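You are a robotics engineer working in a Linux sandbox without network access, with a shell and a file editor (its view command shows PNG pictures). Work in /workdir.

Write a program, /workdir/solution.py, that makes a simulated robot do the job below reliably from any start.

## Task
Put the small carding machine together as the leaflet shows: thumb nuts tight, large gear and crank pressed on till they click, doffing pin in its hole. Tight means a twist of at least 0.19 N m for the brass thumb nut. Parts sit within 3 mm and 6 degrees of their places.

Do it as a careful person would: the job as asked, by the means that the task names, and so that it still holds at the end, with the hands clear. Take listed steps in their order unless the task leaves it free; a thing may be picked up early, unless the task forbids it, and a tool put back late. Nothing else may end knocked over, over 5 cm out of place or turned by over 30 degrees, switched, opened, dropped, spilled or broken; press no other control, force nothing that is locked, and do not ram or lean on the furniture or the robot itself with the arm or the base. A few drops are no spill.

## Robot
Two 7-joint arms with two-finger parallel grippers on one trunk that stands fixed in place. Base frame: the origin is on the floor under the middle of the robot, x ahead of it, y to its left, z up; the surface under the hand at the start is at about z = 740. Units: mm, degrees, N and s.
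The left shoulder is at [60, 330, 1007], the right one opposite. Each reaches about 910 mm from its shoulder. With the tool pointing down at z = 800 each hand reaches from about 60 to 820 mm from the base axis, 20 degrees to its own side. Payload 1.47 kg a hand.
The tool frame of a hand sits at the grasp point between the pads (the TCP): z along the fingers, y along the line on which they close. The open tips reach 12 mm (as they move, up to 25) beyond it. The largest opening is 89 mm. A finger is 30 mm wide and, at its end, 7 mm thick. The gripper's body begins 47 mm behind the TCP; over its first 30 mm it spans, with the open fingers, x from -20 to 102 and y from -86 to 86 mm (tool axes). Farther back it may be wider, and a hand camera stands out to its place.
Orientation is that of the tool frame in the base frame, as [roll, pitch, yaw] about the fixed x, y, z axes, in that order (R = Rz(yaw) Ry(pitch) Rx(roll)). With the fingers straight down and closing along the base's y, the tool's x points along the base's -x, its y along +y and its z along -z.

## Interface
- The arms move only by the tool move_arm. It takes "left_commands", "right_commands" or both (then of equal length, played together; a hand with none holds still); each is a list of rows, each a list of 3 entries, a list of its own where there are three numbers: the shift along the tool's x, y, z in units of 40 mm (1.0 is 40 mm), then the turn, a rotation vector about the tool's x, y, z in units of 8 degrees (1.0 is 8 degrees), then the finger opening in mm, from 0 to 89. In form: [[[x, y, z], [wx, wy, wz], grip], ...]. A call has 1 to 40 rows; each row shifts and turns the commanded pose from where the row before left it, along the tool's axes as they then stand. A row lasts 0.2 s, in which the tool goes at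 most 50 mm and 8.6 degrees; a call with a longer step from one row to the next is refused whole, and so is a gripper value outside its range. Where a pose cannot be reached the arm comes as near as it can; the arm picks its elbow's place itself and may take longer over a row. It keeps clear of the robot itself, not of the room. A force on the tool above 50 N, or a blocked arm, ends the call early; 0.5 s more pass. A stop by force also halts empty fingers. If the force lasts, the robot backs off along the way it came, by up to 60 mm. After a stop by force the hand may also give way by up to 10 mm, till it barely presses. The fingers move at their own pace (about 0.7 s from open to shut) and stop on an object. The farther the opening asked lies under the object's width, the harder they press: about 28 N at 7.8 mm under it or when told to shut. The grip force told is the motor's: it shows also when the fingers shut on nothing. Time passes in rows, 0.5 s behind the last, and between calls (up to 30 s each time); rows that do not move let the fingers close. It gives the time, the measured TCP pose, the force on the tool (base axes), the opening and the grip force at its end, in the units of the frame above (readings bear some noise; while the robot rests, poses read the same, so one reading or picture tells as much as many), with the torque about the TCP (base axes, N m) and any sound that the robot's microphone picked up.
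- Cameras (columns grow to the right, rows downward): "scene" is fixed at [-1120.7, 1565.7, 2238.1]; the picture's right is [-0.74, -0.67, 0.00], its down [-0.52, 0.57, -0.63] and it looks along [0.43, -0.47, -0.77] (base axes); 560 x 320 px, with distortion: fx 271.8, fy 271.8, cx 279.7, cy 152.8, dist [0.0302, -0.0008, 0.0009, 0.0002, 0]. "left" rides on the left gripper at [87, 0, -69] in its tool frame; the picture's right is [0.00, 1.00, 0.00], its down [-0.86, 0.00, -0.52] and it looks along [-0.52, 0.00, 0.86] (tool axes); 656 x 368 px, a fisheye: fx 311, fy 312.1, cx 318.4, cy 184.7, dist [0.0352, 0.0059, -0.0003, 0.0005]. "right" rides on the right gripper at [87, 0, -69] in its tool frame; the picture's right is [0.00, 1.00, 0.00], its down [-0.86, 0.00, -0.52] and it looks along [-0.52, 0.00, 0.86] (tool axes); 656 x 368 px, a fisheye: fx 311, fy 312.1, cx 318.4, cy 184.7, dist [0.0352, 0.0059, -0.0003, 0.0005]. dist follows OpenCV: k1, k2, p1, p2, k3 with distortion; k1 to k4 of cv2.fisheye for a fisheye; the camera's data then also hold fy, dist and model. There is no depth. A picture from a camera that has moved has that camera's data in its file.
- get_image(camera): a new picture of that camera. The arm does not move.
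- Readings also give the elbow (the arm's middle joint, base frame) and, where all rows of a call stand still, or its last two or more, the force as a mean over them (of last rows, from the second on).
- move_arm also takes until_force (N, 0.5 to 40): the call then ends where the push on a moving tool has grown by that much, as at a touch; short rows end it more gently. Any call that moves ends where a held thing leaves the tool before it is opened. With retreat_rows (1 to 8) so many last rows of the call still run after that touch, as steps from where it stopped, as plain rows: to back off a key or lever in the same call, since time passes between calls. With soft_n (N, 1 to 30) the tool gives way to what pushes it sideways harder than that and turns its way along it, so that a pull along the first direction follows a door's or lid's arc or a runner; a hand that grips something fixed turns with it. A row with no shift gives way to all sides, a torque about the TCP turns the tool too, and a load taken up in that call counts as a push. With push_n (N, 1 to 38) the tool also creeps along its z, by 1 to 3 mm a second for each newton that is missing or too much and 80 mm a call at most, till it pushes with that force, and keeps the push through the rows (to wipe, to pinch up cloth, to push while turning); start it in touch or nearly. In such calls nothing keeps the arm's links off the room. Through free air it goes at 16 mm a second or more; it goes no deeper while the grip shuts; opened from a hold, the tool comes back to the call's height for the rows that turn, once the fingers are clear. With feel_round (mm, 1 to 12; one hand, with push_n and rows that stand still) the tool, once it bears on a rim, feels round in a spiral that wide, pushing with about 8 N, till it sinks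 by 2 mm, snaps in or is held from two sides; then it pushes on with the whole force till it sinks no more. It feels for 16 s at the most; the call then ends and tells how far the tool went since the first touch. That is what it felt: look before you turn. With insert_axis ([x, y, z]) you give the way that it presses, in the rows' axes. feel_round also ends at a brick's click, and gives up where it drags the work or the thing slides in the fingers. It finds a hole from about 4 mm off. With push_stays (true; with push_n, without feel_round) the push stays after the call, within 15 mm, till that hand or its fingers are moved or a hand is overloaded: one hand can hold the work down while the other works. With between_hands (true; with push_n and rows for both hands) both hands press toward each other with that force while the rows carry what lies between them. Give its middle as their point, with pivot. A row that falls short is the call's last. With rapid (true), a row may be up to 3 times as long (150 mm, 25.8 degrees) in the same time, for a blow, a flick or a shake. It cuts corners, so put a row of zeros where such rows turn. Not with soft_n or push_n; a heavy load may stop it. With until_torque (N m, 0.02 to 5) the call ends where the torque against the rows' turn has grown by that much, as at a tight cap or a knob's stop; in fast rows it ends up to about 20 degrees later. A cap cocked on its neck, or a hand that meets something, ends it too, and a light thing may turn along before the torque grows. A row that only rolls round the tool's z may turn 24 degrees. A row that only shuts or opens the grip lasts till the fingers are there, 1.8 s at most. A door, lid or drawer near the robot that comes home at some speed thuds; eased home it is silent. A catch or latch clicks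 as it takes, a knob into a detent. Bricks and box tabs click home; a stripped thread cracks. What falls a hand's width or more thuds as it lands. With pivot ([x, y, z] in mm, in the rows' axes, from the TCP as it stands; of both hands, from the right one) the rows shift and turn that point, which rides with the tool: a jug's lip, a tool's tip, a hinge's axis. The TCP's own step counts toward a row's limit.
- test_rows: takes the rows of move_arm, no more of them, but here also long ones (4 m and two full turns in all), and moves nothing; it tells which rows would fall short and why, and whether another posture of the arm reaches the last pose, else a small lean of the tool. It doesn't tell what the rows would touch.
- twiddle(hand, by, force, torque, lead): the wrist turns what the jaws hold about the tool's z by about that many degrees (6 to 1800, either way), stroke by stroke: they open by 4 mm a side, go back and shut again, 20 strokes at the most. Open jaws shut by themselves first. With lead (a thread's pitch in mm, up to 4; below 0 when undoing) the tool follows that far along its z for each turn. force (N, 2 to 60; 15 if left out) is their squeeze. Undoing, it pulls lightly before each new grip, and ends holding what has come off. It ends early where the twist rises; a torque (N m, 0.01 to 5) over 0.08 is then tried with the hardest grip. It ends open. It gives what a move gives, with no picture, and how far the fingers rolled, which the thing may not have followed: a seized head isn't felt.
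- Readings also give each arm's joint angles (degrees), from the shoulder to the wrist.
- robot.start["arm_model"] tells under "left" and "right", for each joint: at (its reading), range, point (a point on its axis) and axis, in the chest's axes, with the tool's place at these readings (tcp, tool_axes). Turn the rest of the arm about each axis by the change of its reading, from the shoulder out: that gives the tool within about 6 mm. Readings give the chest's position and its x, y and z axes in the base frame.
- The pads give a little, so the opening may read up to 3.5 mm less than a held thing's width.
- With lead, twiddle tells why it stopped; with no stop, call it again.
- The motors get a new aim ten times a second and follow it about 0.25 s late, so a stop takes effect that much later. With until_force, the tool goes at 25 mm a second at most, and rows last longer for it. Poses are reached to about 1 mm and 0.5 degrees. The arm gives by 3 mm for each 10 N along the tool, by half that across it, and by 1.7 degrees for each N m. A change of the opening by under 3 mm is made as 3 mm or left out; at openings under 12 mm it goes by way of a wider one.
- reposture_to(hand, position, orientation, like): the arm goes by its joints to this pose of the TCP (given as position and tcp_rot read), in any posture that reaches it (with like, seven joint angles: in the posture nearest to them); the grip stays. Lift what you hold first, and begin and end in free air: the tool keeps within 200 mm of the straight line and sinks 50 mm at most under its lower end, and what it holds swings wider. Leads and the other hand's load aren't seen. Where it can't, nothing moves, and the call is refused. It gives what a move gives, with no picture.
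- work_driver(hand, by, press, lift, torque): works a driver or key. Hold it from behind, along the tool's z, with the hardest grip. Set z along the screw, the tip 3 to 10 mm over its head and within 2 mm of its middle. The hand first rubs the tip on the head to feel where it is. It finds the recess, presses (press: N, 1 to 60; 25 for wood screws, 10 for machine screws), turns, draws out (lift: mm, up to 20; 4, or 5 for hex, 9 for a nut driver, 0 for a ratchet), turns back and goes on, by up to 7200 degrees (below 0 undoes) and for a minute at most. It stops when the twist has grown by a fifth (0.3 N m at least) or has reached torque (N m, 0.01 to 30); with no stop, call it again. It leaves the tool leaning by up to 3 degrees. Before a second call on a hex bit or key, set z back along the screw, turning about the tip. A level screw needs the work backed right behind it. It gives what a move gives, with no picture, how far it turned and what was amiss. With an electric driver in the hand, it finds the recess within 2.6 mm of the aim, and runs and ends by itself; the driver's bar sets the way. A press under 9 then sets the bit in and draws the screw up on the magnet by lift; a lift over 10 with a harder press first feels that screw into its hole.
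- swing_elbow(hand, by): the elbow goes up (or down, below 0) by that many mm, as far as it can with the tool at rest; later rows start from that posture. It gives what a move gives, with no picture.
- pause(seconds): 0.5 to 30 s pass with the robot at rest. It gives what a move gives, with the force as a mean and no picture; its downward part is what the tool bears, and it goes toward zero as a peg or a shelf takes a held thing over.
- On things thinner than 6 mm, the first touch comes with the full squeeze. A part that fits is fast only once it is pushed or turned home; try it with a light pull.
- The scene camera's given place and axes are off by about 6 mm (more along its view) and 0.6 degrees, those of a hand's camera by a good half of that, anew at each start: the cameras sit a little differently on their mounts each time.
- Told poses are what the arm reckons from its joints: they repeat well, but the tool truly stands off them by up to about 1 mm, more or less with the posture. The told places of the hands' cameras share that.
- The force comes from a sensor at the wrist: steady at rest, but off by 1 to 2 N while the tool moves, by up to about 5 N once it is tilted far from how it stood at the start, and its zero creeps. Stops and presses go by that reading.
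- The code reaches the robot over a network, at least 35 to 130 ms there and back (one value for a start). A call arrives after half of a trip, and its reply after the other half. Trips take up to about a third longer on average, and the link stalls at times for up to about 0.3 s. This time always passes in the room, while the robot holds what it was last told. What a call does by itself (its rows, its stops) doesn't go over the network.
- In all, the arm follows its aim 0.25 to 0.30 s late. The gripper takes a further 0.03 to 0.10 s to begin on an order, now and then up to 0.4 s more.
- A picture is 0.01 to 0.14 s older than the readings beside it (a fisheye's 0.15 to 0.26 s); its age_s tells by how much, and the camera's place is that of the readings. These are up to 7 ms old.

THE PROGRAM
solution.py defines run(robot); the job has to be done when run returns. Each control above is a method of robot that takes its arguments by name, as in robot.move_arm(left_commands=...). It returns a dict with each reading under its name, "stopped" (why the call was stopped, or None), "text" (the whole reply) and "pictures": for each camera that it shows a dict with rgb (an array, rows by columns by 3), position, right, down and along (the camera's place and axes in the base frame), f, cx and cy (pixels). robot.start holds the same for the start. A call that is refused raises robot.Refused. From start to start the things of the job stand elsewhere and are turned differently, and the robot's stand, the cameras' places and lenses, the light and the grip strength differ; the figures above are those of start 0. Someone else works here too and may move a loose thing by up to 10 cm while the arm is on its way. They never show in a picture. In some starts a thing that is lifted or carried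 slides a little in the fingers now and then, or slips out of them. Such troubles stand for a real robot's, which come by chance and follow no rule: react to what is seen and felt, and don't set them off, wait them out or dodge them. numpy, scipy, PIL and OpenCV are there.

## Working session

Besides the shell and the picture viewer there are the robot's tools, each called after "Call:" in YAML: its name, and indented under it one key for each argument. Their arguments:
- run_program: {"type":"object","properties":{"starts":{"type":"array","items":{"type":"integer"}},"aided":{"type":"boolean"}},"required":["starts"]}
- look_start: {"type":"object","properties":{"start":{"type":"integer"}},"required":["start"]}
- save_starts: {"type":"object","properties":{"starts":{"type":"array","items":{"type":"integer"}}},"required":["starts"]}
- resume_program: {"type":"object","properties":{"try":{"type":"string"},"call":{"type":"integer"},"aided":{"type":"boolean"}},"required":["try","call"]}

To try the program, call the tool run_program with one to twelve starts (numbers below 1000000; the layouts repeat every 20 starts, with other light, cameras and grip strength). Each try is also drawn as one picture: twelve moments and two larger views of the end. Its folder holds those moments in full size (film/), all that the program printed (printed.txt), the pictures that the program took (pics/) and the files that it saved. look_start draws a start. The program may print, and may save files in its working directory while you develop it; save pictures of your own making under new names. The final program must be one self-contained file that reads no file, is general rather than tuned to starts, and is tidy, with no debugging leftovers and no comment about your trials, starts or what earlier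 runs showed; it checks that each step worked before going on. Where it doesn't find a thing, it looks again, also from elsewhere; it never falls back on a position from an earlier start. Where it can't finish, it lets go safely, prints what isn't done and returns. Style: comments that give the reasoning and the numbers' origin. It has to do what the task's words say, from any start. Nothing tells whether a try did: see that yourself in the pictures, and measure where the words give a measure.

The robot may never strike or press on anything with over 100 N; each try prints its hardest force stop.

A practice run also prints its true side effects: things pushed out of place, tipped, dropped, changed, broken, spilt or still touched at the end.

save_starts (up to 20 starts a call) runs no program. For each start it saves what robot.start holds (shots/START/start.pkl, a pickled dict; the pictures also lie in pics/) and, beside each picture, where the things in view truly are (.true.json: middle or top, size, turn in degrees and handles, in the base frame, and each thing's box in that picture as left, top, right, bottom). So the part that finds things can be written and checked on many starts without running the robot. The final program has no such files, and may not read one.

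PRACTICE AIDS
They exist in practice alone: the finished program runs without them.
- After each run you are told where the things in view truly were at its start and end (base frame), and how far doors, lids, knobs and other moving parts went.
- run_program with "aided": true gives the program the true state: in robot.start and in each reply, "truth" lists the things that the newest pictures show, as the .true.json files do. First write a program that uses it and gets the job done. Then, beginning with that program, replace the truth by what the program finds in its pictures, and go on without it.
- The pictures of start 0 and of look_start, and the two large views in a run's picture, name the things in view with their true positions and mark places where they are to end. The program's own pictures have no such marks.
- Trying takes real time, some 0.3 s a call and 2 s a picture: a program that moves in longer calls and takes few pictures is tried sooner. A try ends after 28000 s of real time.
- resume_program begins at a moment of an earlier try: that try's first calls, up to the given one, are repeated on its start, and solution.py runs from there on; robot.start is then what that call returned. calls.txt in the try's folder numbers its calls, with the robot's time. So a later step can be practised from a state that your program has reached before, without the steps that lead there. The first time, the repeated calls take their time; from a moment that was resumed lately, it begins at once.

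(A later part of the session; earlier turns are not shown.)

```bash
cd /workdir && cat src/50_arm.py src/27_kinds.py src/25_parts.py src/40_room.py; cat dev/debug.py dev/drop.py dev/build.py
```

```text
# ----------------------------------------------------------------------------
# The arms.
# ----------------------------------------------------------------------------

# From robot.start["arm_model"]: the links' lengths and how far each is bent off its own axis,
# and the wrist joint's place behind the TCP and beside the tool's axis.
UPPER_ARM, UPPER_BEND, FOREARM, FOREARM_BEND = 297.7, np.radians(10.2), 351.2, np.radians(12.7)
HAND_LENGTH, WRIST_OFFSET = 247.0, 76.0

SINK_STEP = 15  # mm a row downward: a stop comes 0.25 s late, and the arm is as stiff as 3 N/mm
STAGE = 16  # degrees of a joint in one move by the joints; the tool then keeps within 6 mm of a straight line

Posture = collections.namedtuple("Posture", "joints elbow wrist reach")


class Trouble(Exception):
    """A step did not go as it should."""


class Arm:
    def __init__(self, robot, side):
        self.robot, self.side = robot, side
        self.outward = 1 if side == "left" else -1
        self.shoulder = np.array([60.0, 330.0 * self.outward, 1007.0])
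        self.tint = None
        self.grip = 89.0
        self.held = None  # the thing in the fingers,
        self.hold = None  # its pose in the tool frame,
        self.grasp = None  # how it was taken,
        self.origin = None  # where the tool was then,
        self.load = 0.0  # its weight,
        self.way_out = Z  # and the direction that frees it
        self.snapped = False  # whether it has been heard to click home
        self.read(robot.start)
        camera = robot.start["pictures"][side]
        axes = Rotation.from_matrix(np.transpose([camera["right"], camera["down"], camera["along"]])).as_matrix()
        self.mount = inverse(self.T) @ pose(camera["position"], axes)

    def read(self, reply):
        def reading(name):
            return reply[f"{self.side}_{name}"]
        self.T = pose(reading("position"), Rotation.from_euler("xyz", reading("tcp_rot"), degrees=True).as_matrix())
        self.force, self.torque = np.array(reading("ft_force")), np.array(reading("wrist_torque"))
        self.width, self.squeeze = reading("width"), reading("grip_force")
        self.joints = np.array(reading("joint angles"))
        self.snapped |= bool(re.search("heard.*(snap|click)", reply.get("text", "")))
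        if self.held:
            self.held.T = self.T @ self.hold
        return reply["stopped"]

    def posture(self, T):
        """The posture for a tool pose, or for an array of them, with the elbow upright over the line
        from shoulder to wrist. The wrist's offset depends on where the forearm comes from, hence
        the few rounds."""
        x, z, tcp = T[..., :3, 0], T[..., :3, 2], T[..., :3, 3]
        offset = unit(np.cross(z, np.cross(tcp - self.shoulder + 300 * Z * z[..., 2:], z)))
        for _ in range(5):
            wrist = tcp - HAND_LENGTH * z - WRIST_OFFSET * offset
            way = wrist - self.shoulder
            reach = np.linalg.norm(way, axis=-1)
            span, slope = np.clip(reach, 150, UPPER_ARM + FOREARM - 1), np.arccos(way[..., 2] / reach)
            upper = slope - np.arccos((span ** 2 + UPPER_ARM ** 2 - FOREARM ** 2) / (2 * span * UPPER_ARM))
            fore = slope + np.arccos((span ** 2 + FOREARM ** 2 - UPPER_ARM ** 2) / (2 * span * FOREARM)) + FOREARM_BEND
            out = unit(way * (1, 1, 0))
            upper_axis, fore_axis = (out * np.sin(a)[..., None] + Z * np.cos(a)[..., None] for a in (upper, fore))
            hinge = unit(np.cross(fore_axis, z))
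            offset = np.cross(z, hinge)
        q = np.stack([heading(out), np.degrees(upper - UPPER_BEND), 0 * upper, np.degrees(fore - upper + UPPER_BEND),
                      angle_about(fore_axis, np.cross(Z, out), hinge), angle_between(fore_axis, z),
                      angle_about(z, offset, x)], -1)
        q[..., ::2] *= -self.outward
        return Posture(q, self.shoulder + UPPER_ARM * upper_axis, wrist, reach)

    def axes_at(self, q):
        """The tool's orientation at these joint angles."""
        signed = np.where(np.arange(7) % 2, q, -self.outward * np.asarray(q)) + (0, 0, 0, 0, 0, 0, 180)
        return functools.reduce(np.matmul, map(turn, (Z, Y, Z, Y, Z, Y, Z), signed))[:3, :3]

    def path(self, A, B, step, spin):
        """Poses from A to B, at most step and spin apart. Large turns go the way round that the
        last joint allows."""
        distance, angle = gap(A, B)
        a, b = self.posture(np.array([A, B])).joints
        if abs(a[6] - b[6]) > 120 and (angle > 15 or distance > 30):
            half = pose((A[:3, 3] + B[:3, 3]) / 2, self.axes_at((a + b) / 2))
            return self.path(A, half, step, spin) + self.path(half, B, step, spin)
        count = 1 + int(max(distance / step, angle / spin, (A[2, 3] - B[2, 3]) / SINK_STEP))
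        return [between(A, B, (k + 1) / count) for k in range(count)]

    def rows_through(self, poses):
        steps = [inverse(A) @ B for A, B in zip([self.T, *poses], poses)]
        return [[(D[:3, 3] / 40).tolist(), (rotation_vector(D) / 8).tolist(), self.grip] for D in steps]

    def still(self, count=1):
        return [[[0, 0, 0], [0, 0, 0], self.grip]] * count

    def play(self, rows, **options):
        """Run the rows; gives the reason if they were stopped."""
        for first in range(0, len(rows), 40):
            stopped = self.read(self.robot.move_arm(**{f"{self.side}_commands": rows[first:first + 40]}, **options))
            if stopped:
                return stopped
        return None

    def move(self, goal, step, spin=8, **options):
        """The last row is one of rest."""
        return self.play(self.rows_through(self.path(self.T, goal, step, spin) + [goal]), **options)

    def check_move(self, stopped):
        if stopped:
            raise Trouble(f"the {self.side} arm did not get through: {stopped}")
        if self.held:
            self.check_grip()

    def go(self, goal, step=45, spin=8, **options):
        """A short move through free air. Rows add up small errors, so it may need a second go."""
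        self.check_move(self.move(goal, step, spin, **options))
        if 2 < gap(self.T, goal)[0] < 15:
            self.check_move(self.move(goal, step, spin, **options))
        self.check_move(np.greater(gap(self.T, goal), (4, 3)).any() and "out of reach")

    def reposture(self, T, joints=None):
        """Go to T by the joints, so as to arrive with these angles, or else with the elbow upright."""
        angles = Rotation.from_matrix(T[:3, :3]).as_euler("xyz", degrees=True)
        joints = self.posture(T).joints if joints is None else joints
        self.check_move(self.read(self.robot.reposture_to(
            hand=self.side, position=T[:3, 3].tolist(), orientation=angles.tolist(), like=joints.tolist())))

    def stages(self, goal, twist):
        """Poses on the way to the goal, each with joint angles that bring the elbow nearer to upright. From
        one to the next, the last joint turns by up to twist."""
        poses = self.path(self.T, goal, 15, 4)
        upright = self.posture(np.array([self.T, *poses])).joints
        joints = upright + np.linspace(1, 0, len(upright))[:, None] * wrap(self.joints - upright[0])
        done = np.cumsum((np.abs(np.diff(joints, axis=0)) / np.r_[[STAGE] * 6, twist]).max(1))
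        ends = np.searchsorted(done, np.linspace(0, done[-1], int(done[-1]) + 2)[1:-1])
        return [(poses[k], joints[k + 1]) for k in sorted({*ends, len(poses) - 1})]

    def travel(self, goals, pace=1, **options):
        """A long move through free air. In rows the arm lets its elbow wander, as far as to the wall, so
        they serve only for straight up and down, or in short stages for a slower pace."""
        for goal in goals:
            start, end = self.posture(np.array([self.T, goal])).joints
            if np.abs(end - start)[::2].max() < 8:
                self.go(goal, 45 * pace, 8 * pace, **options)
                continue
            for T, joints in self.stages(goal, 180 if pace == 1 else 45):
                if pace < 1:
                    self.check_move(self.move(T, 45 * pace, 8 * pace, **options))
                try:
                    self.reposture(T, joints)
                except self.robot.Refused:
                    self.go(T, 45 * pace, 8 * pace, **options)
            if goal is goals[-1]:
                self.jaws(self.grip)

    def back_off(self, by):
        """After a push the arm's aim lies some way beyond its pose, so the first go may fall short."""
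        goal = moved(self.T, by)
        self.move(goal, 12)
        if gap(self.T, goal)[0] > 2:
            self.go(goal, 12)

    def creep(self, goal, force=4, step=3):
        """Move gently till the goal or a touch; tells whether it touched."""
        return bool(self.move(goal, step, 2, until_force=force))

    @property
    def empty(self):
        """Whether the fingers have closed past what they took. The pads give by up to 3.5 mm."""
        return self.width < max((1 - self.grasp.give) * self.grasp.width - 3.5, 1)

    def check_grip(self):
        if self.empty:
            raise Trouble(f"the {self.held.kind.name} has left the fingers")

    def jaws(self, width):
        self.grip = float(np.clip(width, 0, 89))
        self.play(self.still(2))

    def rest(self):
        """Let the tool come to rest, as a picture is up to 0.26 s older than the readings."""
        self.read(self.robot.pause(seconds=0.5))

    def look(self):
        data = self.robot.get_image(camera=self.side)["pictures"][self.side]
        return Picture(data, self.T, self.width, self.mount, self.tint)

    def limbs(self, tools):
        """Points along the forearm and the hand, for an array of tool poses."""
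        _, elbow, wrist, _ = self.posture(tools)
        share = np.linspace(0, 1, 6)[:, None, None]
        return np.concatenate([elbow + share * (wrist - elbow),
                               tools[:, :3, 3] - share * HAND_LENGTH * tools[:, :3, 2]])

    def easy_yaw(self, point):
        """The yaw of a hand that points down at this point with its last joint in the middle."""
        return heading(self.shoulder - point)
# A surface's ranges of hue (degrees: 0 is red, 90 yellow), saturation and lightness (natural logs
# of channel ratios), after the cast of camera and light is taken out by the table's colour.
Paint = collections.namedtuple("Paint", "hue saturation lightness")
ANY_HUE = (-180, 180)
GREEN = Paint((115, 150), (0.08, 0.2), (-0.6, 0.4))
BRONZE = Paint((45, 63), (0.4, 1.7), (-1.3, 0.4))
BRASS = Paint((69, 95), (0.25, 1.5), (-0.9, 1))
WOOD = Paint((50, 65), (0.25, 0.9), (-0.9, 0.5))
BROWN = Paint((30, 46), (0.18, 0.55), (-1.2, 0.1))
ORANGE = Paint((38, 62), (0.7, 2.2), (-1.3, 0.4))
RUST_TO_WOOD = Paint((29, 62), (0.35, 0.85), (-0.9, 0.4))
RED = Paint((10, 26), (0.45, 1.3), (-1.3, 0.3))
WHITE = Paint(ANY_HUE, (0, 0.1), (0.3, 2))
SLATE = Paint(ANY_HUE, (0, 0.08), (-1, -0.27))
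BLACK = Paint(ANY_HUE, (0, 0.4), (-2.5, -0.8))


class Kind:
    """A kind of thing. count: how many there are; sure: a worth in pictures that wrong poses don't
    reach; paint: what it is sought by, and painted the piece that bears it; telling: the piece that
    shows which way round it lies; rests: the ways it can lie, the usual one first; floors: the heights
    it can lie at (table, a tray's floor, its rim or chocks); period: the turn about z after which it
    looks the same (0 if round); flips: whether it does so upside down; lean: a tilt from which it
    safely falls back into its rest, some two thirds of the one at which it would topple."""

    def __init__(self, name, count, shape, sure, paint=None, painted=None, telling=None, rests=(),
                 floors=(0, 6, 13), period=360, flips=False, lean=0):
        self.name, self.count, self.shape = name, count, shape
        self.sure, self.floors, self.period = sure, floors, period
        self.paint, self.painted, self.telling, self.lean = paint, painted or shape, telling, lean
        self.rests = [self.grounded(R) for R in rests or [np.eye(4)]]
        # Posts and pin stand only in their rack.
        self.flat_rests = [R for R in self.rests[name in ("post", "pin"):] if np.abs(R[2, :3]).max() > 0.99]
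        self.sides = [np.eye(4)] + [pose(shape.middle) @ turn(X, 180) @ pose(-shape.middle)] * flips
        step = period or (360 if name == "drum" else 15)  # the drum has to keep its weight on the pads' faces
        self.twins = [turn(Z, angle) @ side for angle in range(0, 360, step) for side in self.sides]

    def grounded(self, R):
        return moved(R, -Z * apply(R, self.shape.skin)[:, 2].min())

    def attitudes(self):
        """All ways to lie, about 22 degrees apart: what has fallen may lean on anything."""
        found = list(self.rests)
        for tilt, yaw in itertools.product(np.arange(0, 181, 22.5), np.arange(0, self.period or 1, 22.5)):
            R = turn(X, tilt) @ turn(Z, yaw)
            if all(angle_between(R[2, :3], (U @ S)[2, :3]) > 15 for U in found for S in self.twins):
                found.append(self.grounded(R))
        return found

    def deviation(self, A, B):
        """Distance and angle between two poses, leaving out turns that change nothing."""
        distance = np.linalg.norm(apply(A, self.shape.middle) - apply(B, self.shape.middle))
        if self.period:
            return distance, min(gap(A @ S, B)[1] for S in self.twins)
        return distance, min(angle_between((A @ S)[:3, 2], B[:3, 2]) for S in self.sides)

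    def levelled(self, T):
        """T laid flat, if it is as near to that as a fit can tell; and a round thing with its x level."""
        if not self.period and abs(T[2, 2]) < 0.99:
            T = T @ turn(Z, heading(T[2, :3]) - 90)
        middle = pose(apply(T, self.shape.middle))
        ups = [(R @ S)[2, :3] for R in self.flat_rests for S in self.twins] if self.period else [
            np.sign(T[2, 2]) * Z, unit(T[2, :3] * (1, 1, 0))]
        up = T[:3, :3] @ max(ups, key=lambda up: up @ T[2, :3])
        tilt = angle_between(up, Z)
        if tilt > 5 or np.radians(tilt) * self.shape.radius > 1.5:
            return T
        return middle @ swing(up, Z) @ inverse(middle) @ T


def tipped(axis, *angles):
    return [turn(axis, angle) for angle in angles]


def rod(radius, z0, z1, x=0):
    return Shape(rods=[(x, 0, radius, z0, z1)], step=1.5)


KINDS = {kind.name: kind for kind in [
    Kind("tray", 2, TRAY, 0.42, floors=[0], period=180),
    Kind("frame", 1, FRAME, 0.5, floors=[0]),
    Kind("drum", 1, DRUM, 0.47, RUST_TO_WOOD, rod(49.5, -45, 45), rod(3.8, 82, 108), tipped(X, 90, 32), [6], 0),
    Kind("large gear", 1, LARGE_GEAR, 0.5, ORANGE, rests=tipped(X, 0, 180), period=0, lean=30),
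    Kind("small gear", 1, SMALL_GEAR, 0.55, ORANGE, rests=tipped(X, 0, 180, 132, 25, 90), period=0, lean=55),
    Kind("roller", 1, ROLLER, 0.42, SLATE, rod(18, -45, 45), rod(3.8, 81, 93), tipped(X, 90), [6], 0),
    Kind("crank", 1, CRANK, 0.5, WOOD, rod(8, 10, 55, 52), rests=tipped(X, 0, 90, -90), floors=[4], lean=10),
< truncated lines 286-296 >
...t, measured from pictures. The frame's x runs from the pan's end to the
# drum's, the gears go on its -y side, and its z starts at the table. Round
# parts have their axis along z; the others have their origin under their middle.
# ----------------------------------------------------------------------------

WALL_Y, WALL_TOP, ROLLER_X, DRUM_X, SHAFT_Z = 61.0, 84.3, -19.0, 60.0, 78.0
STUDS_X, STUD_TOP, PIN_X, RAIL_TOP = (-99.0, 140.0), 105.3, -143.5, 96.3

FRAME = Shape(
    mirrored([(-159.7, 159.7, 52, 69.8, 0, 62.2), (-159.7, -31.5, 52, 69.8, 62.2, WALL_TOP),
              (-6.4, 47.4, 52, 69.8, 62.2, WALL_TOP), (72.5, 159.7, 52, 69.8, 62.2, WALL_TOP)], 1)
    + [(-159.7, -147, -52, 52, 8.6, 60.3), (-147, -135, -52, 52, 8.6, 50.2), (-60, -47, -52, 52, 25, 50.2),
       (-47, -43, -52, 52, 25, 53.3), (138, 158, -52, 52, 8.6, 35.3), (-159.7, 159.7, -52, 52, 6, 8.6)],
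    [(x, y, 2.5, WALL_TOP, STUD_TOP) for x in STUDS_X for y in (-WALL_Y, WALL_Y)],
    [(PIN_X, WALL_Y, 2.8, WALL_TOP)], step=6)
TRAY = Shape([(-170, 170, -130, 130, 0, 6)] + mirrored([(166, 170, -130, 130, 6, 12.5)], 0)
             + mirrored([(-170, 170, 126, 130, 6, 12.5)], 1), step=10)
RACK = Shape([(-12, 12, -51, 51, 0, 24.4)], step=4)
BLOCK = Shape([(-11.8, 11.8, -12.4, 12.4, 0, 9.3)] + mirrored(mirrored(
    [(6, 11.8, 0, 12.4, 9.3, 22), (11.8, 15.8, 9.5, 12.4, 0, 22)], 1), 0), step=2)
PAN = Shape([(-49, 49, -50.8, 50.8, 0, 2.8), (-49, -46.2, -50.8, 50.8, 2.8, 42)]
            + mirrored([(-46.2, 30, 49, 50.8, 2.8, 14.2)], 1), step=4)
ROLLER = Shape(rods=[(0, 0, 18, -45, 45), (0, 0, 4.4, -79, 75), (0, 0, 3.8, 75, 93)], step=3, teeth=3.5)
DRUM = Shape(rods=[(0, 0, 49.5, -45, 45), (0, 0, 4.4, -79, 75), (0, 0, 3.8, 75, 108)], step=4, teeth=4.5)
RAIL = Shape([(-131, 131, -8.8, 8.8, 0, 12)], holes=[
    (s * x, 0, r, z) for s in (-1, 1) for x, r in ((119.5, 3.5), (39.5, 4.2)) for z in (0, 12)], step=4)
NUT = Shape(rods=[(0, 0, 13, 7.2, 17.2), (0, 0, 12, 17.2, 18.2), (0, 0, 7.2, 0, 7.2)],
            holes=[(0, 0, 3.6, 0), (0, 0, 3.6, 18.2)], step=2)
SMALL_GEAR = Shape(rods=[(0, 0, 19.4, 0, 8), (0, 0, 10.6, 8, 17.8)], holes=[(0, 0, 4, 0), (0, 0, 4, 17.8)], step=2)
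LARGE_GEAR = Shape(rods=[(0, 0, 60.4, 0, 8), (0, 0, 12.7, 8, 27.7)], holes=[(0, 0, 4, 0), (0, 0, 4, 27.7)], step=3)
CRANK = Shape([(0, 60, -7.1, 7.1, 0, 6)], [(0, 0, 11.8, 0, 15.8), (52, 0, 8, 10, 55)],
              [(0, 0, 4, 0), (0, 0, 4, 15.8)], step=2)
POST = Shape(rods=[(0, 0, 6.9, 10.5, 60), (0, 0, 3.4, 0, 70)], step=2)
BRUSH = Shape([(-11, 11, -74, 74, 13, 26), (-7, 7, -45, 45, 0, 13)],
              holes=[(0, y, 4.5, z) for y in (-WALL_Y, WALL_Y) for z in (13, 26)], step=3)
PIN = Shape(rods=[(0, 0, 2.5, 0, 58), (0, 0, 6.7, 58, 80), (0, 0, 8.3, 80, 118)], step=2.5)


# ----------------------------------------------------------------------------
# The room: the table, the walls or shelves beside it, and the leaflet at its back.
# ----------------------------------------------------------------------------

class Room:
    LEAFLET_LEAN, LEAFLET_TOP = 0.4, TABLE + 285  # to be safe: it leans back by 0.58 and is 265 high

    def __init__(self, pictures, things):
        grid = plan_grid((150, -950), (1150, 950), 5, TABLE)
        bare = cv2.morphologyEx(np.uint8(bare_table(pictures, grid) > 0.5), cv2.MORPH_OPEN, np.ones((4, 4)))
        _, labels, stats, _ = cv2.connectedComponentsWithStats(bare)
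        bare = (bare > 0) & (stats[labels, cv2.CC_STAT_AREA] > 600)
        self.low, self.high = grid[bare].min(0)[:2], grid[bare].max(0)[:2]

        # The leaflet is the largest patch that is neither bare nor near the trays or the frame.
        points = grid.reshape(-1, 3)
        unknown = ~bare.ravel() & (self.inset(points) > 10)
        for thing in things:
            unknown &= thing.shape.distance(apply(inverse(thing.T), points)) > 15
        unknown = cv2.morphologyEx(np.uint8(unknown).reshape(bare.shape), cv2.MORPH_OPEN, np.ones((9, 9)))
        count, labels, stats, _ = cv2.connectedComponentsWithStats(unknown)
        leaflet = labels == 1 + np.argmax(stats[1:, cv2.CC_STAT_AREA]) if count > 1 else unknown > 0
        # Its foot, as an x for each y, widened by 20 mm to either side.
        self.ys = grid[0, :, 1]
        self.foot = cv2.erode(np.float32(np.where(leaflet, grid[..., 0], 2000).min(0)), np.ones((9, 1))).ravel()

    def inset(self, points):
        """How far within the table's edges points lie."""
        return np.minimum(points[..., :2] - self.low, self.high - points[..., :2]).min(-1)

    def before_leaflet(self, points):
        foot = np.interp(points[..., 1], self.ys, self.foot) + self.LEAFLET_LEAN * (points[..., 2] - TABLE)
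        return np.maximum(foot - points[..., 0], points[..., 2] - self.LEAFLET_TOP)

    def is_open(self, points):
        """Whether points lie before the leaflet and over the table, whose green shows up to 10 mm short of its edge."""
        return (self.inset(points) > -12) & (self.before_leaflet(points) > 0)

    def space(self, points):
        """How far points keep from the leaflet and from the walls, which may stand right at the table's sides."""
        y = points[..., 1]
        return np.minimum(np.minimum(y - self.low[1], self.high[1] - y), self.before_leaflet(points))
# ---- development only ----
import pickle as _pk, base64 as _b64, time as _time, zlib as _zl, traceback as _tb
_LOG=open('log.txt','w'); _PICS=open('pics.stream','wb'); _N=[globals().get('_N0',0)]; _NP=[0]; _JOB=[]; _T0=_time.time()
def _f(x):
    if isinstance(x,np.ndarray) and x.shape==(4,4): return f'<{np.round(x[:3,3],1).tolist()} hx{heading(x[:3,0]):.1f} z{np.round(x[:3,2],3).tolist()}>'
    if isinstance(x,(np.ndarray,float,np.floating)): return np.round(x,2).tolist()
    if isinstance(x,(list,tuple)) and x and isinstance(x[0],(float,np.floating)): return np.round(x,2).tolist()
    return x
def log(*a): print(' '.join(str(_f(x)) for x in a).replace(', ',','),file=_LOG,flush=True)
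class _Spy:
    def __init__(s,robot):
        s._r=robot; s.start=robot.start; s.Refused=robot.Refused
        if _STATE: s.start=dict(robot.pause(seconds=0.5)); _N[0]+=1; s.start['pictures']={k:dict(right=X,down=Y,along=Z,position=X) for k in('left','right')}
    def __getattr__(s,name):
        def call(**k):
            _N[0]+=1
            try: r=getattr(s._r,name)(**k)
            except s.Refused as e: log(f'  #{_N[0]} {name} REFUSED',e); raise
            side=k.get('hand') or k.get('camera') or ('right' if 'right_commands' in k and 'left_commands' not in k else 'left' if 'left_commands' in k else getattr(s,'_side') if '_side' in s.__dict__ else 'left')
            s._side=side
            opts={a:(len(b) if 'commands' in a else _f(b)) for a,b in k.items() if a not in('hand','camera','position','orientation','like','insert_axis')}
            extra=[l for l in r['text'].split('\n') if l and not l.startswith(('left_','right_','chest','t:','stops so far')) and 'joints allow' not in l]
            if name in('get_image',): log(f'  #{_N[0]} image {side} P{_NP[0]}',r.get(side+'_position'))
            elif side+'_position' in r: log(f'  #{_N[0]} t{r["t"]:.0f} {side[0]} {name[:5]}',*[f'{a[:7]}={b}' for a,b in opts.items()],r[side+'_position'],r[side+'_tcp_rot'],'F',r[side+'_ft_force'],'M',r[side+'_wrist_torque'],'w',r[side+'_width'],r[side+'_grip_force'],'q',[round(q) for q in r[side+'_joint angles']],'ely',round(r[side+'_elbow'][1]),*[e.replace('stopped in row','STOP').replace('the force on the tool changed by as much as was asked; the commanded pose now lies on the row','touch').replace("'s line, as far along as the tool got",'')[:260] for e in extra])
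            else: log(f'  #{_N[0]} {name}',*extra)
            if 'left_commands' in k and 'right_commands' in k: log('        r',r['right_position'],r['right_tcp_rot'],'F',r['right_ft_force'],'M',r['right_wrist_torque'],'w',r['right_width'],'q',[round(q) for q in r['right_joint angles']],'ely',round(r['right_elbow'][1]))
            return r
        return call
def _spylook(s):
    rep=s.robot.get_image(camera=s.side); data=rep['pictures'][s.side]; c=dict(data); c['truth']=rep.get('truth'); c['rgb']=cv2.imencode('.png',data['rgb'])[1]; j=_JOB[0]
    c.update(tcp=(s.T[:3,3],s.T[:3,:3]),hand=s.side,width=s.width,v2=1,mount=s.mount,tint=s.tint,call=_N[0],things=[(t.kind.name,t.T,t.seat is not None) for t in j.things],held=j.things.index(s.held) if s.held in j.things else None)
    _pk.dump(c,_PICS); _PICS.flush(); p=Picture(data,s.T,s.width,s.mount,s.tint); p.number=_NP[0]; _NP[0]+=1
    return p
Arm.look=_spylook
def checkpoint(job,step):
    st=dict(things=[(t.kind.name,t.T,t.seat,t.worth) for t in job.things],room=job.room.__dict__,known=job.frame_known_to and job.frame_known_to.side,
        arms={a.side:dict(mount=a.mount,grip=a.grip,tint=a.tint) for a in job.arms},step=step,call=_N[0])
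    _pk.dump(st,open(f'state_{_N[0]}.pkl','wb')); log(f'== STEP {step} {"frame" if step==0 else "end" if step>len(SEATS) else SEATS[step-1].name} call {_N[0]} real {_time.time()-_T0:.0f} cpu {_time.process_time():.0f}')
def restore(job,st):
    job.things=[]
    for n,T,seat,w in st['things']: t=Thing(KINDS[n].shape,T,KINDS[n],w); t.seat=seat; job.things.append(t)
    job.frame,job.trays=job.things[0],job.things[1:3]; job.room=Room.__new__(Room); job.room.__dict__.update(st['room'])
    for a in job.arms:
        a.__dict__.update(st['arms'][a.side])
        if a.mount[0,3]<50: a.mount=pose((87,0,-69),Rotation.from_euler('xyz',(-31.13,0,90),degrees=True).as_matrix())@a.mount
    job.frame_known_to={a.side:a for a in job.arms}.get(st['known']); return st['step']
def _trace(cls,name,after,before=None):
    f=getattr(cls,name)
    def g(s,*a,**k):
        b=before(s,*a) if before else None; r=f(s,*a,**k); after(s,r,b,*a); return r
    setattr(cls,name,g)
def _d(A,B): return np.r_[A[:3,3]-B[:3,3],rotation_vector(A@inverse(B))].round(1)
_trace(Inspector,'refit',lambda s,r,b,t,P,*a: log('refit',t.kind.name,r,t.T,'by',_d(t.T,b),'w',t.worth,[worth(t.kind,t.T,[p],s.others(t)) for p in P]),lambda s,t,*a:t.T)
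_trace(Inspector,'fit_frame',lambda s,r,b,arm,P: log('frame',arm.side,r,s.frame.T,'by',_d(s.frame.T,b),'w',s.frame.worth),lambda s,*a:s.frame.T)
_trace(Inspector,'find_parts',lambda s,r,b,*a: [log('found',t.kind.name,t.T,t.worth) for t in s.things if t.seat is None]+[log('mount',a.mount[:3,3],Rotation.from_matrix(a.mount[:3,:3]).as_euler('xyz',degrees=True)) for a in s.arms]+[log('room',s.room.low,s.room.high,s.room.foot.min())])
def _hold(s,r,b,arm):
    D=arm.hold@inverse(b); p=[0,0,finger_tip(arm.width)-5]; bl=r.blinds.pop(); ag=[agreement(arm.held.shape,arm.T@h,[r],within=2) for h in (b,arm.hold)]; r.blinds.append(bl)
    log('hold',arm.held.kind.name,apply(D,p)-p,rotation_vector(D),'agree',ag,'frame',agreement(FRAME,s.frame.T,[r],s.others(s.frame)))
_trace(Assembler,'check_hold',_hold,lambda s,arm:arm.hold)
_trace(Assembler,'fetch',lambda s,r,b,seat: r and log('fetched',seat.name,r.arm.side,'final',r.grasp.final,'tilt',tilt_of(r.arm.T),'goal',r.goal))
_ins=Assembler.insert
def _insert(s,seat,move):
    arm=move.arm; rd=arm.read; last=[None]
    def read(reply):
        r=rd(reply)
        if arm.held:
            d=_d(inverse(s.frame.T)@arm.held.T,inverse(s.frame.T)@move.goal)
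            if np.linalg.norm(d[:3])<seat.lead+12: log('     rel',d)
        return r
    arm.read=read
    try: return _ins(s,seat,move)
    finally: del arm.read
Assembler.insert=_insert
_conf=Assembler.inspect
def _confirm(s,seat):
    global worth
    w=worth; t=s.placed[0]
    def spy(k,T,P,o,*_):
        v=w(k,T,P,o)
        if k is t.kind: log('confirm',k.name,_d(inverse(s.frame.T)@T,t.seat),'w',v)
        return v
    worth=spy
    try: return _conf(s,seat)
    finally: worth=w
Assembler.inspect=_confirm
_print=print
def print(*a,**k):
    if 'file' in k: return _print(*a,**k)
    log('!!',*a)
    if '_DROP' not in globals() or 'Trying' not in str(a[0]): _print(f'#{_N[0]}',*[str(x).replace('Trying again, as the ','')[:90] for x in a])
_RNG=np.random.default_rng(); _DROPPED=set()
def _drops():
    tr=Arm.travel
    def travel(s,goals,pace=1,**o):
        t=s.held
        if t and not o and t.seat is None and t.kind.name!='frame' and id(t) not in _DROPPED:
            _DROPPED.add(id(t))
            if _RNG.random()<_DROP.get(t.kind.name,_DROP['']):
                P=[(n,T) for n,(A,B) in enumerate(zip([s.T,*goals],goals)) for T in s.path(A,B,45,8)]; k=int(_RNG.integers(0,len(P))); a=max(k-3,0)
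                if a: tr(s,goals[:P[a][0]]+[P[a][1]],pace)
                R=s.rows_through(([T for n,T in P]+[P[-1][1]]*3)[a+(a>0):k+3])
                for r in R[-3:]: r[2]=min(89,s.width+14)
                s.play(R); s.rest(); log('!! DROP',t.kind.name,t.T,'in frame',apply(inverse(_JOB[0].frame.T),t.middle)); s.jaws(0)
                raise Trouble('dropped '+t.kind.name)
        return tr(s,goals,pace,**o)
    Arm.travel=travel
def run(robot):
    if '_DROP' in globals(): _drops()
    robot=_Spy(robot); job=Assembler(robot); _JOB.append(job)
    steps=[job.place_frame]+[functools.partial(job.build,seat) for seat in SEATS]; k=0
    try:
        if _STATE: k=restore(job,_pk.loads(_zl.decompress(_b64.b64decode(_STATE))))
        else: job.survey()
        while k<min(len(steps),globals().get('_UNTIL',99)):
            checkpoint(job,k); globals()['_STEP']=k
            try: job.attempt(steps[k])
            except Trouble as e:
                if '_DROP' not in globals() or k<10: raise
                print('SKIPPED step',k,e); job.recover()
            k+=1
        checkpoint(job,k); print('done',k)
        for a in job.arms: job.park(a)
    except (Trouble,robot.Refused) as e: print('STOPPED at step',k,e)
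    except Exception: log(_tb.format_exc()); print('CRASH',_tb.format_exc()[-140:])
_att=Assembler.recover
def _recover(s):
    r=_att(s)
    if '_STEP' in globals() and not any(a.held for a in s.arms) and s.placed is None: checkpoint(s,_STEP)
    return r
Assembler.recover=_recover
_trace(Bench,'plan_drag',lambda s,r,b,t: log('!! DRAG',t.kind.name,t.T,r[0].side,r[1],r[2]))
_DROP={'':0.5,'drum':0.35,'block':0.15,'roller':0.4,'rail':0.3,'pan':0.35,'nut':0.4}
"""build.py [--final] [--from RUNDIR CALL] extra.py..."""
import sys,glob,pickle,base64,zlib,os
os.chdir('/workdir'); a=sys.argv[1:]
src=''.join(open(f).read().rstrip('\n')+'\n\n\n' for f in sorted(glob.glob('src/*.py')))
if a[:1]==['--final']: out=src.rstrip('\n')+'\n'
else:
    out=src
    if a[:1]==['--from']:
        d=glob.glob(f'runs/{a[1]}*')[0]
        out+=f"_N0={a[2]}\n_STATE='{base64.b64encode(zlib.compress(open(f'{d}/state_{a[2]}.pkl','rb').read())).decode()}'\n"; a=a[3:]
    else: out+='_STATE=None\n'
    if a[:1]==['--until']: out+=f'_UNTIL={a[1]}\n'; a=a[2:]
    out+=open('dev/debug.py').read()+''.join(open(f).read() for f in a)
compile(out,'s','exec'); open('solution.py','w').write(out); print(len(out.split('\n')),'lines')
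```

```bash
cd /workdir && cat dev/ed.py; sed -n 78,100p src/27_kinds.py; cat src/20_shapes.py | sed -n 95,190p; sed -n 1,30p src/10_geometry.py; cat tmp/st.py; ls runs | tail -30
```

```text
def sub(f,a,b,n=1):
    f='/workdir/'+(f if '/' in f else __import__('glob').glob(f'/workdir/src/{f}*')[0][9:]); s=open(f).read(); assert s.count(a)>=1,(f,a); assert n==0 or s.count(a)==n,(f,a,s.count(a)); open(f,'w').write(s.replace(a,b))
def cut(f,a,b,new):
    """replace from the start of a up to (not including) b"""
    f=__import__('glob').glob(f'/workdir/src/{f}*')[0]; s=open(f).read(); i=s.index(a); j=s.index(b,i+1) if b else len(s); open(f,'w').write(s[:i]+new+s[j:])


KINDS = {kind.name: kind for kind in [
    Kind("tray", 2, TRAY, 0.42, floors=[0], period=180),
    Kind("frame", 1, FRAME, 0.5, floors=[0]),
    Kind("drum", 1, DRUM, 0.47, RUST_TO_WOOD, rod(49.5, -45, 45), rod(3.8, 82, 108), tipped(X, 90, 32), [6], 0),
    Kind("large gear", 1, LARGE_GEAR, 0.5, ORANGE, rests=tipped(X, 0, 180), period=0, lean=30),
    Kind("small gear", 1, SMALL_GEAR, 0.55, ORANGE, rests=tipped(X, 0, 180, 132, 25, 90), period=0, lean=55),
    Kind("roller", 1, ROLLER, 0.42, SLATE, rod(18, -45, 45), rod(3.8, 81, 93), tipped(X, 90), [6], 0),
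    Kind("crank", 1, CRANK, 0.5, WOOD, rod(8, 10, 55, 52), rests=tipped(X, 0, 90, -90), floors=[4], lean=10),
    Kind("pan", 1, PAN, 0.5, WHITE, Shape(PAN.boxes[:1]), lean=30),
    Kind("brush", 1, BRUSH, 0.55, WHITE, Shape(BRUSH.boxes[:1]), rests=tipped(Y, 0, 90, 180), period=180, lean=40),
    Kind("rail", 2, RAIL, 0.53, BROWN, rests=tipped(X, 0, 25, 90), period=180, flips=True, lean=40),
    Kind("rack", 1, RACK, 0.52, WOOD, floors=[6], period=180),
    Kind("pin", 1, PIN, 0.42, RED, rod(7.5, 58, 118), rests=tipped(X, 0, 90), floors=[5], period=0),
    Kind("post", 2, POST, 0.45, BLACK, rod(6.9, 10.5, 60), rests=tipped(X, 0, 90), floors=[20, 3], period=0,
         flips=True),
    Kind("nut", 4, NUT, 0.57, BRASS, rests=tipped(X, 0, 25, 50, 90, 180), floors=[0, 6], period=0),
    Kind("block", 4, BLOCK, 0.49, BRONZE, rests=tipped(X, 0, 90, 180) + tipped(Y, 90), floors=[0, 6], period=180)]}
            half = np.sqrt(np.maximum(mid ** 2 - (u ** 2 + v ** 2 - (r + grow) ** 2) / flat, 0))
            a, b = (z0 - grow - p[2]) / d[2], (z1 + grow - p[2]) / d[2]
            hidden |= (np.maximum(np.maximum(np.minimum(a, b), mid - half), 0)
                       < np.minimum(np.minimum(np.maximum(a, b), mid + half), 1))
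        return hidden

    def outline(self, eye):
        """Rows of (point, direction) along all edges and all rods' sides, as seen from eye."""
        found = [self.edges]
        for x, y, r, z0, z1 in self.rods:
            far = np.hypot(eye[0] - x, eye[1] - y)
            if far > 1.5 * r:
                toward = np.array([eye[0] - x, eye[1] - y, 0]) / far
                for side in (-1, 1):
                    out = toward * r / far + side * np.cross(Z, toward) * np.sqrt(1 - (r / far) ** 2)
                    points = self._along((x, y, z0), (x, y, z1)) + r * out
                    found.append(np.hstack([points, Z + 0 * points]))
        return np.concatenate(found)


def mirrored(boxes, axis):
    """The boxes and their mirror images along one axis."""
    sign = np.ones(6)
    sign[2 * axis:2 * axis + 2] = -1
    return [*boxes, *(np.array(box) * sign for box in boxes)]


def finger_tip(width):
    """How far the tips reach beyond the TCP. They swing on links 55 mm long, which gives the
    12 mm at the full opening and the 25 mm at most that the robot's data name."""
    return np.sqrt(55 ** 2 - (width / 2 - 9) ** 2) - 30


@functools.cache
def hand_shape(width, whole=True):
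    """The hand in the tool frame at a given opening, measured with the other hand's camera.
    Unless whole, only what its own camera can see: fingers, links (as steps) and palm."""
    tip, inner = finger_tip(width), width / 2
    finger = [(-15, 15, inner, inner + 7, tip - 44, tip), (-10, 10, inner, inner + 14, tip - 44, tip - 8),
              (-16, 16, inner, inner + 16, -50, tip - 42)]
    joint, knuckle = np.array([inner + 16, tip - 42]), np.array([55 + 0.36 * width, -35 - 0.38 * width])
    for k in (1, 2, 3):
        out, back = joint + (knuckle - joint) * (k / 3, (k - 0.8) / 3)
        finger.append((-12, 12, inner, out, -80, back))
    body = [(-22, 22, -52, 52, -80, -47)]
    if whole:
        body += [(-37, 37, -52, 52, -160, -70), (72, 112, -18, 18, -105, -66), (37, 90, -8, 8, -135, -90),
                 (-60, -30, -20, 20, -130, -78), (-50, 50, -50, 50, -290, -160)]
    return Shape(mirrored(finger, 1) + body)


@functools.cache
def fingertips(width):
    """Points on the edges of the fingers' ends, which can reach in between the points of a skin."""
    tips = Shape(mirrored([(-15, 15, width / 2, width / 2 + 7, finger_tip(width) - 12, finger_tip(width))], 1),
                 step=1.5)
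    return np.r_[tips.edges[:, :3], tips.corners]


# The wide open fingers' outline as their own camera sees it, in the tool frame. Its points are set
# close, so that it outweighs the far things in a calibration.
FINGERS = Shape(lines=mirrored([(15.3, 15.3, 52.2, 52.2, -4, 8), (15.3, 15.3, 47.4, 51.2, 9.9, 9.9),
                                (-12, 12, 44.9, 44.9, 10.5, 10.5), (-14.9, -14.9, 44.9, 44.9, -14, 7)], 1), step=0.15)


class Thing:
    def __init__(self, shape, T, kind=None, worth=0.0):
        self.shape, self.T, self.kind = shape, T, kind
        self.worth = worth  # how well the pictures bore it out
        self.seat = None  # its pose in the frame, once it is built in
        self.upset = False  # whether it may lie in another way than it was packed
        self.fast = False  # whether it is tightened or clicked home, as far as it needs that

    @property
    def middle(self):
        return apply(self.T, self.shape.middle)

    @property
    def top(self):
        return apply(self.T, self.shape.skin)[:, 2].max()


def clearance(shape, T, things, enough=10.0):
    """The least distance between a shape at T and the things, up to enough."""
    least, back = enough, inverse(T)
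    for thing in things:
        if shape.distance(apply(back, [thing.middle]))[0] < thing.shape.radius + least:
            points = apply(back @ thing.T, thing.shape.skin).T.copy()
            for bounds in np.stack([shape.low, shape.high], 1)[None], shape.bounds:
                low, high = bounds[..., :1] - max(least, 0), bounds[..., 1:] + max(least, 0)
                points = points[:, ((points > low) & (points < high)).all(1).any(0)]
            if points.size:
                least = min(least, shape.distance(points.T).min())
    return least


"""Put the small carding machine together, in the leaflet's order.

The parts' sizes are known, so each is found by fitting its edges to the hand cameras' pictures, after
the cameras have been calibrated on the trays and the frame. Both hands bring the frame to where all of its
seats are in reach. Each part is then looked at closely, gripped (anew, if it lies badly), looked at in the
fingers, brought home by feel and checked in its seat. A step that goes wrong is undone and tried again."""
import collections
import contextlib
import copy
import functools
import itertools
import re

import cv2
import numpy as np
from scipy import ndimage
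from scipy.spatial.transform import Rotation

# ----------------------------------------------------------------------------
# Poses are 4 x 4 matrices in mm; angles are in degrees.
# ----------------------------------------------------------------------------

X, Y, Z = np.eye(3)
TABLE = 740.0
NEVER = np.inf


def pose(place=(0, 0, 0), axes=None):
    T = np.eye(4)
    T[:3, 3] = place
exec(open('dev/lib.py').read())
import types,time
np.set_printoptions(precision=1,suppress=True,linewidth=200)
def load(run,call):
    st=pickle.load(open(glob.glob(f'runs/{run}*/state_{call}.pkl')[0],'rb'))
    job=Assembler(types.SimpleNamespace(start=pickle.load(open('shots/0/start.pkl','rb'))))
    for n,T,seat,w in st['things']: t=Thing(KINDS[n].shape,T,KINDS[n],w); t.seat=seat; job.things.append(t)
    job.frame,job.trays=job.things[0],job.things[1:3]; job.room=Room.__new__(Room); job.room.__dict__.update(st['room'])
    for a in job.arms: a.__dict__.update(st['arms'][a.side]); a.T=down(300,380*a.outward,1250,180)
    return job
def states(run,step):
    for f in glob.glob(f'runs/{run}*/state_*.pkl'):
        st=pickle.load(open(f,'rb'))
        if st['step']==step: yield f.split('/')[1],st['call']
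029_start194
029_start195
029_start196
029_start197
029_start198
029_start199
030_start200
030_start201
030_start203
030_start204
030_start205
030_start206
030_start209
030_start210
030_start212
030_start216
030_start217
030_start219
031_start300
031_start302
031_start303
031_start304
031_start306
031_start307
031_start311
031_start312
031_start314
031_start316
031_start318
031_start319
```

```bash
cd /workdir && cat src/45_grasps.py
```

```text
# ----------------------------------------------------------------------------
# How the parts can be held, and where they go.
# ----------------------------------------------------------------------------

# T: the tool in the part's frame; width: the part's between the pads; cost: how much worse it is
# than the best one; final: whether the part can be built in when held so; put: the tool in the frame
# of the part's goal as it lets go; give: the share of the width that may go as the part turns square between
# the pads; square: what T then becomes, if that is known.
Grasp = collections.namedtuple("Grasp", "T width cost final put give square", defaults=(None, 0, None))


def tilt_of(T):
    return angle_between(T[..., :3, 2], -Z)


def grasps(point, across, toward, width, depth, final=(), spins=(0, 180), slides=(0, -9, 9), cost=0, pitches=None):
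    """Grasps of a point, with the pads closing across and the fingers pointing toward, their tips so
    deep beyond it. They may be spun about the fingers' direction, pitched about the closing line and
    slid along the pads' width. final lists the pitches fit for building in, the best first."""
    start = pose(point, np.array([np.cross(across, toward), across, toward]).T)
    best = final[0] if final else 0
    return [Grasp(start @ turn(Z, spin) @ turn(Y, pitch) @ shift(slide, 0, depth - finger_tip(width)), width,
                  cost + min(abs(pitch - best), 60) / 15 + abs(slide) / 5, pitch in final)
            for spin in spins for pitch in pitches or {*final, *range(-180, 180, 15)} for slide in slides]


def by_the_shaft(at, rolls, pitch, final=False):
    """Grasps across a shaft, rolled about it from upright and with the hand leaning off the part's body.
    The deeper the shaft lies between the pads, the further it can sag before it runs off them."""
    return [grasp for roll in rolls for spin, lean in ((0, pitch * np.sign(at)), (180, -pitch * np.sign(at)))
            for depth in (17, 13, 9)
            for grasp in grasps((0, 0, at), apply(turn(Z, roll), X), apply(turn(Z, roll), -Y),
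                                7.6 if at > 0 else 8.8, depth, [lean] * final, [spin], [0],
                                min(abs(abs(roll) - abs(rolls[0])) / 3, 5) + (17 - depth) / 5, [lean])]


def across_the_rail(at, roll):
    R = turn(X, roll)
    return grasps((at, 0, 6), apply(R, Y), apply(R, -Z), np.abs(apply(R, Y)) @ (0, 17.6, 12), 3, slides=[0],
                  cost=abs(at) / 40 + (roll % 90 > 0), pitches=[0, 180])


def by_the_rim(angle, slant):
    """Grasps of the large gear's rim. Where it stands on its hub, the hand has to come at it slanting."""
    point, ways = apply(turn(Z, angle), (53, 0, 4)), [turn(Z, angle) @ turn(Y, tilt) for tilt in (slant, 0)]
    askew, square = (grasps(point, apply(R, Z), apply(R, -X), 8 + slant / 4, 6, slides=[0], cost=2, pitches=[0])
                     for R in ways)
    return [grasp._replace(give=slant / 80, square=other.T) for grasp, other in zip(askew, square)]


def by_the_corner(height, width, pitches, final=()):
    """Slanting grasps of a round thing that lies low, with the pads' corners just past its middle."""
    return grasps((0, 0, height), Y, -Z, width, 1, final, ROUND, (-9, 9), 2, pitches)


def pinches(thing):
    """All ways to get the pads round some piece of a thing as it lies: the tool's poses, the widths and
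    the costs. Where the pads meet it askew, it turns itself square as they close; but it must not still be
    getting wider at their edges."""
    skin = apply(thing.T, thing.shape.skin[::1 + len(thing.shape.skin) // 1500])
    cells = np.unique((skin - thing.middle) @ thing.T[:3, :3] // 20, axis=0, return_inverse=True)[1].ravel()
    along = heading(max(thing.T[:3, :3].T * (thing.shape.high - thing.shape.low)[:, None], key=lambda v: v[:2] @ v[:2]))
    turns = np.array([down(0, 0, 0, yaw) @ turn(X, roll) @ turn(Y, pitch) for yaw in np.arange(0, 180, 15) + along
                      for roll in (0, -15, 15, -30, 30, -50, 50) for pitch in range(-60, 61, 15)])
    found, span = [], 40 if thing.shape.radius < 40 else 25  # the jaws go round all of a small thing
    for centre in [thing.middle] + [skin[cells == cell].mean(0) for cell in set(cells)]:
        x, y, z = np.moveaxis((skin[np.linalg.norm(skin - centre, axis=1) < 45] - centre) @ turns[:, :3, :3], -1, 0)
        for depth in -3, 1, 5, 10:
            ends, inner_ends = (np.array([
                np.where((np.abs(x) < 15 - edge) & (np.abs(y) < span) & (z < depth - edge), side * y, -99).max(1)
                for side in (-1, 1)]) for edge in (0, 3))
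            good = ((ends - inner_ends).max(0) < 1) & (ends.sum(0) > 2)
            tools, widths = moved(turns[good], centre), ends.sum(0)[good]
            tools[:, :3, 3] += (tools[:, :3, 1] * (widths / 2 - ends[0, good])[:, None]
                                + tools[:, :3, 2] * (depth - finger_tip(widths))[:, None])
            costs = np.linalg.norm(centre - thing.middle) / 15 + widths / 10 - depth / 5 + tilt_of(tools) / 30
            found += [(tools @ turn(Z, spin), widths, costs) for spin in (0, 180)]
    return map(np.concatenate, zip(*found))


def presses(thing, yaw):
    """Ways to set the shut fingertips down on a thing: the tool's poses, and their costs."""
    skin = apply(thing.T, thing.shape.skin)
    cells = np.unique((skin - thing.middle + 15)[:, :2] // 30, axis=0, return_inverse=True)[1].ravel()
    spots = np.array([points[points[:, 2] > points[:, 2].max() - 0.5].mean(0)
                      for points in (skin[cells == cell] for cell in set(cells))])
    turns = np.array([down(0, 0, 0, yaw + turned) @ turn(X, roll) @ turn(Y, pitch) for turned in range(0, 360, 30)
                      for roll in (0, -20, 20, -40, 40) for pitch in (0, -20, 20, -40, 40)])
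    turns[:, :3, 3] -= [tips[tips[:, 2] < tips[:, 2].min() + 0.5].mean(0) for tips in apply_each(turns, fingertips(0))]
    tools = np.array([moved(turns, spot) for spot in spots])
    costs = np.linalg.norm((spots - thing.middle)[:, :2], axis=1)[:, None] / 15 + tilt_of(turns) / 15
    return tools.reshape(-1, 4, 4), costs.ravel()


ROUND = range(0, 360, 15)
SLANTS = (-45, 45, -60, 60)  # for posts and pin that lie: they can't be stood on the table to be gripped anew
HUB_PITCHES = (-10, -15, -20)  # keep the wrist off the table while a gear goes on sideways
GRASPS = {
    "block": grasps((0, 0, 15), Y, -Z, 24.8, 5, [0], pitches=[0]) + grasps((0, 0, 11), Y, -Z, 24.8, -1, cost=1)
    + grasps((0, 0, 11), X, -Z, 31.8, 2, cost=1) + grasps((0, 0, 11), Z, Y, 22, 0, cost=1),
    "pan": grasps((-47.6, 0, 24), X, -Z, 2.8, 10, [0]),
    # The drum is wider than the hand opens. Its 0.4 N m would twist its shaft between upright pads, which
    # hold 0.3 N m by friction; with the hand rolled, most of it bears on their faces instead.
    "drum": by_the_shaft(93, (65, -65, 60, -60, 55, -55, 50, -50), 12, True) + by_the_shaft(93, (50, -50, 35, -35), 0)
    + by_the_shaft(-66, (50, -50, 35, -35), 0),
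    # The roller sags when held by its shaft. Held by its body, it goes in next to the drum with the hand slanting.
    "roller": [grasp for roll in (0, -15, 15, -30, 30) for grasp in grasps(
        (0, 0, 0), apply(turn(Z, roll), X), apply(turn(Z, roll), -Y), 42.9, 5, [0], slides=[0], pitches=[0, -30, 30])]
    + [grasp._replace(cost=grasp.cost + 6)
       for grasp in by_the_shaft(91, (15, -15, 20, -20, 10, -10, 0, 30, -30, 45, -45), 0, True)]
    + by_the_shaft(-66, (0, 20, -20, 40, -40), 0),
    "rail": [grasp for x in (-27, 27) for grasp in grasps((x, 0, 9), Y, -Z, 17.6, 3, [0], slides=[0])]
    + [grasp for x in (-90, -60, 0, 60, 90) for roll in (0, -20, 20, 90) for grasp in across_the_rail(x, roll)],
    "nut": grasps((0, 0, 12.3), Y, -Z, 26, 4.3, [0], ROUND, pitches=range(-90, 91, 15))
    + by_the_corner(12.3, 26, (135, -135, 150, -150)),
    "small gear": grasps((0, 0, 14.5), Y, -Z, 21.2, 3.1, HUB_PITCHES, ROUND, [0])
    + grasps((0, 0, 5), Y, -Z, 37, 2.5, spins=range(0, 360, 30), cost=2),
    "large gear": grasps((0, 0, 20), Y, -Z, 25.4, 8, HUB_PITCHES, ROUND, [0])
    + [grasp for angle in ROUND for slant in (0, 35) for grasp in by_the_rim(angle, slant)],
    "crank": grasps((0, 0, 10), Y, -Z, 23.6, 4.5, HUB_PITCHES, (0, -30, 30), [0])
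    + grasps((0, 0, 7.9), Z, Y, 15.8, 2, pitches=[0, 180], cost=1)
    + grasps((52, 0, 42), Y, -Z, 16, 4, spins=range(0, 360, 30), cost=1),
    "post": grasps((0, 0, 52), Y, -Z, 13.8, 6, (0, -15, 15), ROUND) + by_the_corner(48, 13.8, SLANTS, SLANTS),
    "brush": grasps((0, 0, 19.5), X, -Z, 22, 5.5, [0], slides=(0, -15, 15))
    + grasps((0, 0, 19.5), X, Z, 22, 2, cost=2, pitches=[0])
    + grasps((0, 0, 13), Z, X, 26, 3, cost=2, pitches=(0, 180)),
    "pin": grasps((0, 0, 98), Y, -Z, 16.5, 7, (0, -15, 15), ROUND) + by_the_corner(98, 16.5, SLANTS, SLANTS)}
# Pairs of grasps that have the frame's middle between them: by its end bars, or by its walls.
FRAME_GRASPS = [pair for one, other in [
    [((-147.3, 0, 44), X, 24.7), ((148, 0, 27), X, 20)],
    *[[((near, y, 76), Y, 17.8), ((far, -y, 76), Y, 17.8)]
      for near, far in ((-125, 115), (-70, 95)) for y in (-WALL_Y, WALL_Y)]]
    for pair in itertools.product(*[grasps(point, across, -Z, width, 7, slides=[0], pitches=[0])
                                    for point, across, width in (one, other)])]

# T: the part's place in the frame; way: the direction it comes from; lead: how far out it may first
# touch; stop: how far out it is let go; push: the force that takes it home, if it is felt in.
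Seat = collections.namedtuple("Seat", "name T lead stop push way", defaults=(0, 0, Z))
SIDES = (-WALL_Y, WALL_Y)
ALONG_SHAFT = turn(X, 90)
HANGING = ALONG_SHAFT @ turn(Z, -90)
CLICKING = ("large gear", "crank")
# In the leaflet's order.
SEATS = [
    *[Seat("block", shift(x, y, 62.2), 22, push=10) for x in (DRUM_X, ROLLER_X) for y in SIDES],
    # The pan is brought in over the lip at its front, and only then drawn back and set down.
    Seat("pan", shift(-97, 0, 50.2), 35, stop=5),
    Seat("drum", shift(DRUM_X, 0, SHAFT_Z) @ ALONG_SHAFT, 60),
    # For want of room for the fingers, the roller slides the last bit down its slots by itself, and a rail
    # down its studs.
    Seat("roller", shift(ROLLER_X, 0, SHAFT_Z) @ ALONG_SHAFT, 30, stop=5),
    *[Seat("rail", shift(20.5, y, WALL_TOP), 21, stop=11) for y in SIDES],
    # The thread takes a nut 3 mm down its stud.
    *[Seat("nut", shift(x, y, RAIL_TOP), 9, stop=5.8, push=5) for x, y in zip(STUDS_X * 2, SIDES + SIDES[::-1])],
    Seat("small gear", shift(DRUM_X, -75, SHAFT_Z) @ HANGING, 33, push=12, way=-Y),
    Seat("large gear", shift(ROLLER_X, -75, SHAFT_Z) @ HANGING, 18, push=20, way=-Y),
    Seat("crank", shift(DRUM_X, -93, SHAFT_Z) @ HANGING, 15, push=20, way=-Y),
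    *[Seat("post", shift(DRUM_X, y, RAIL_TOP - 10.5), 10.5, push=8) for y in SIDES],
    Seat("brush", shift(DRUM_X, 0, 132.8), 10),
    Seat("pin", shift(PIN_X, WALL_Y, 28), 56, push=6)]
```

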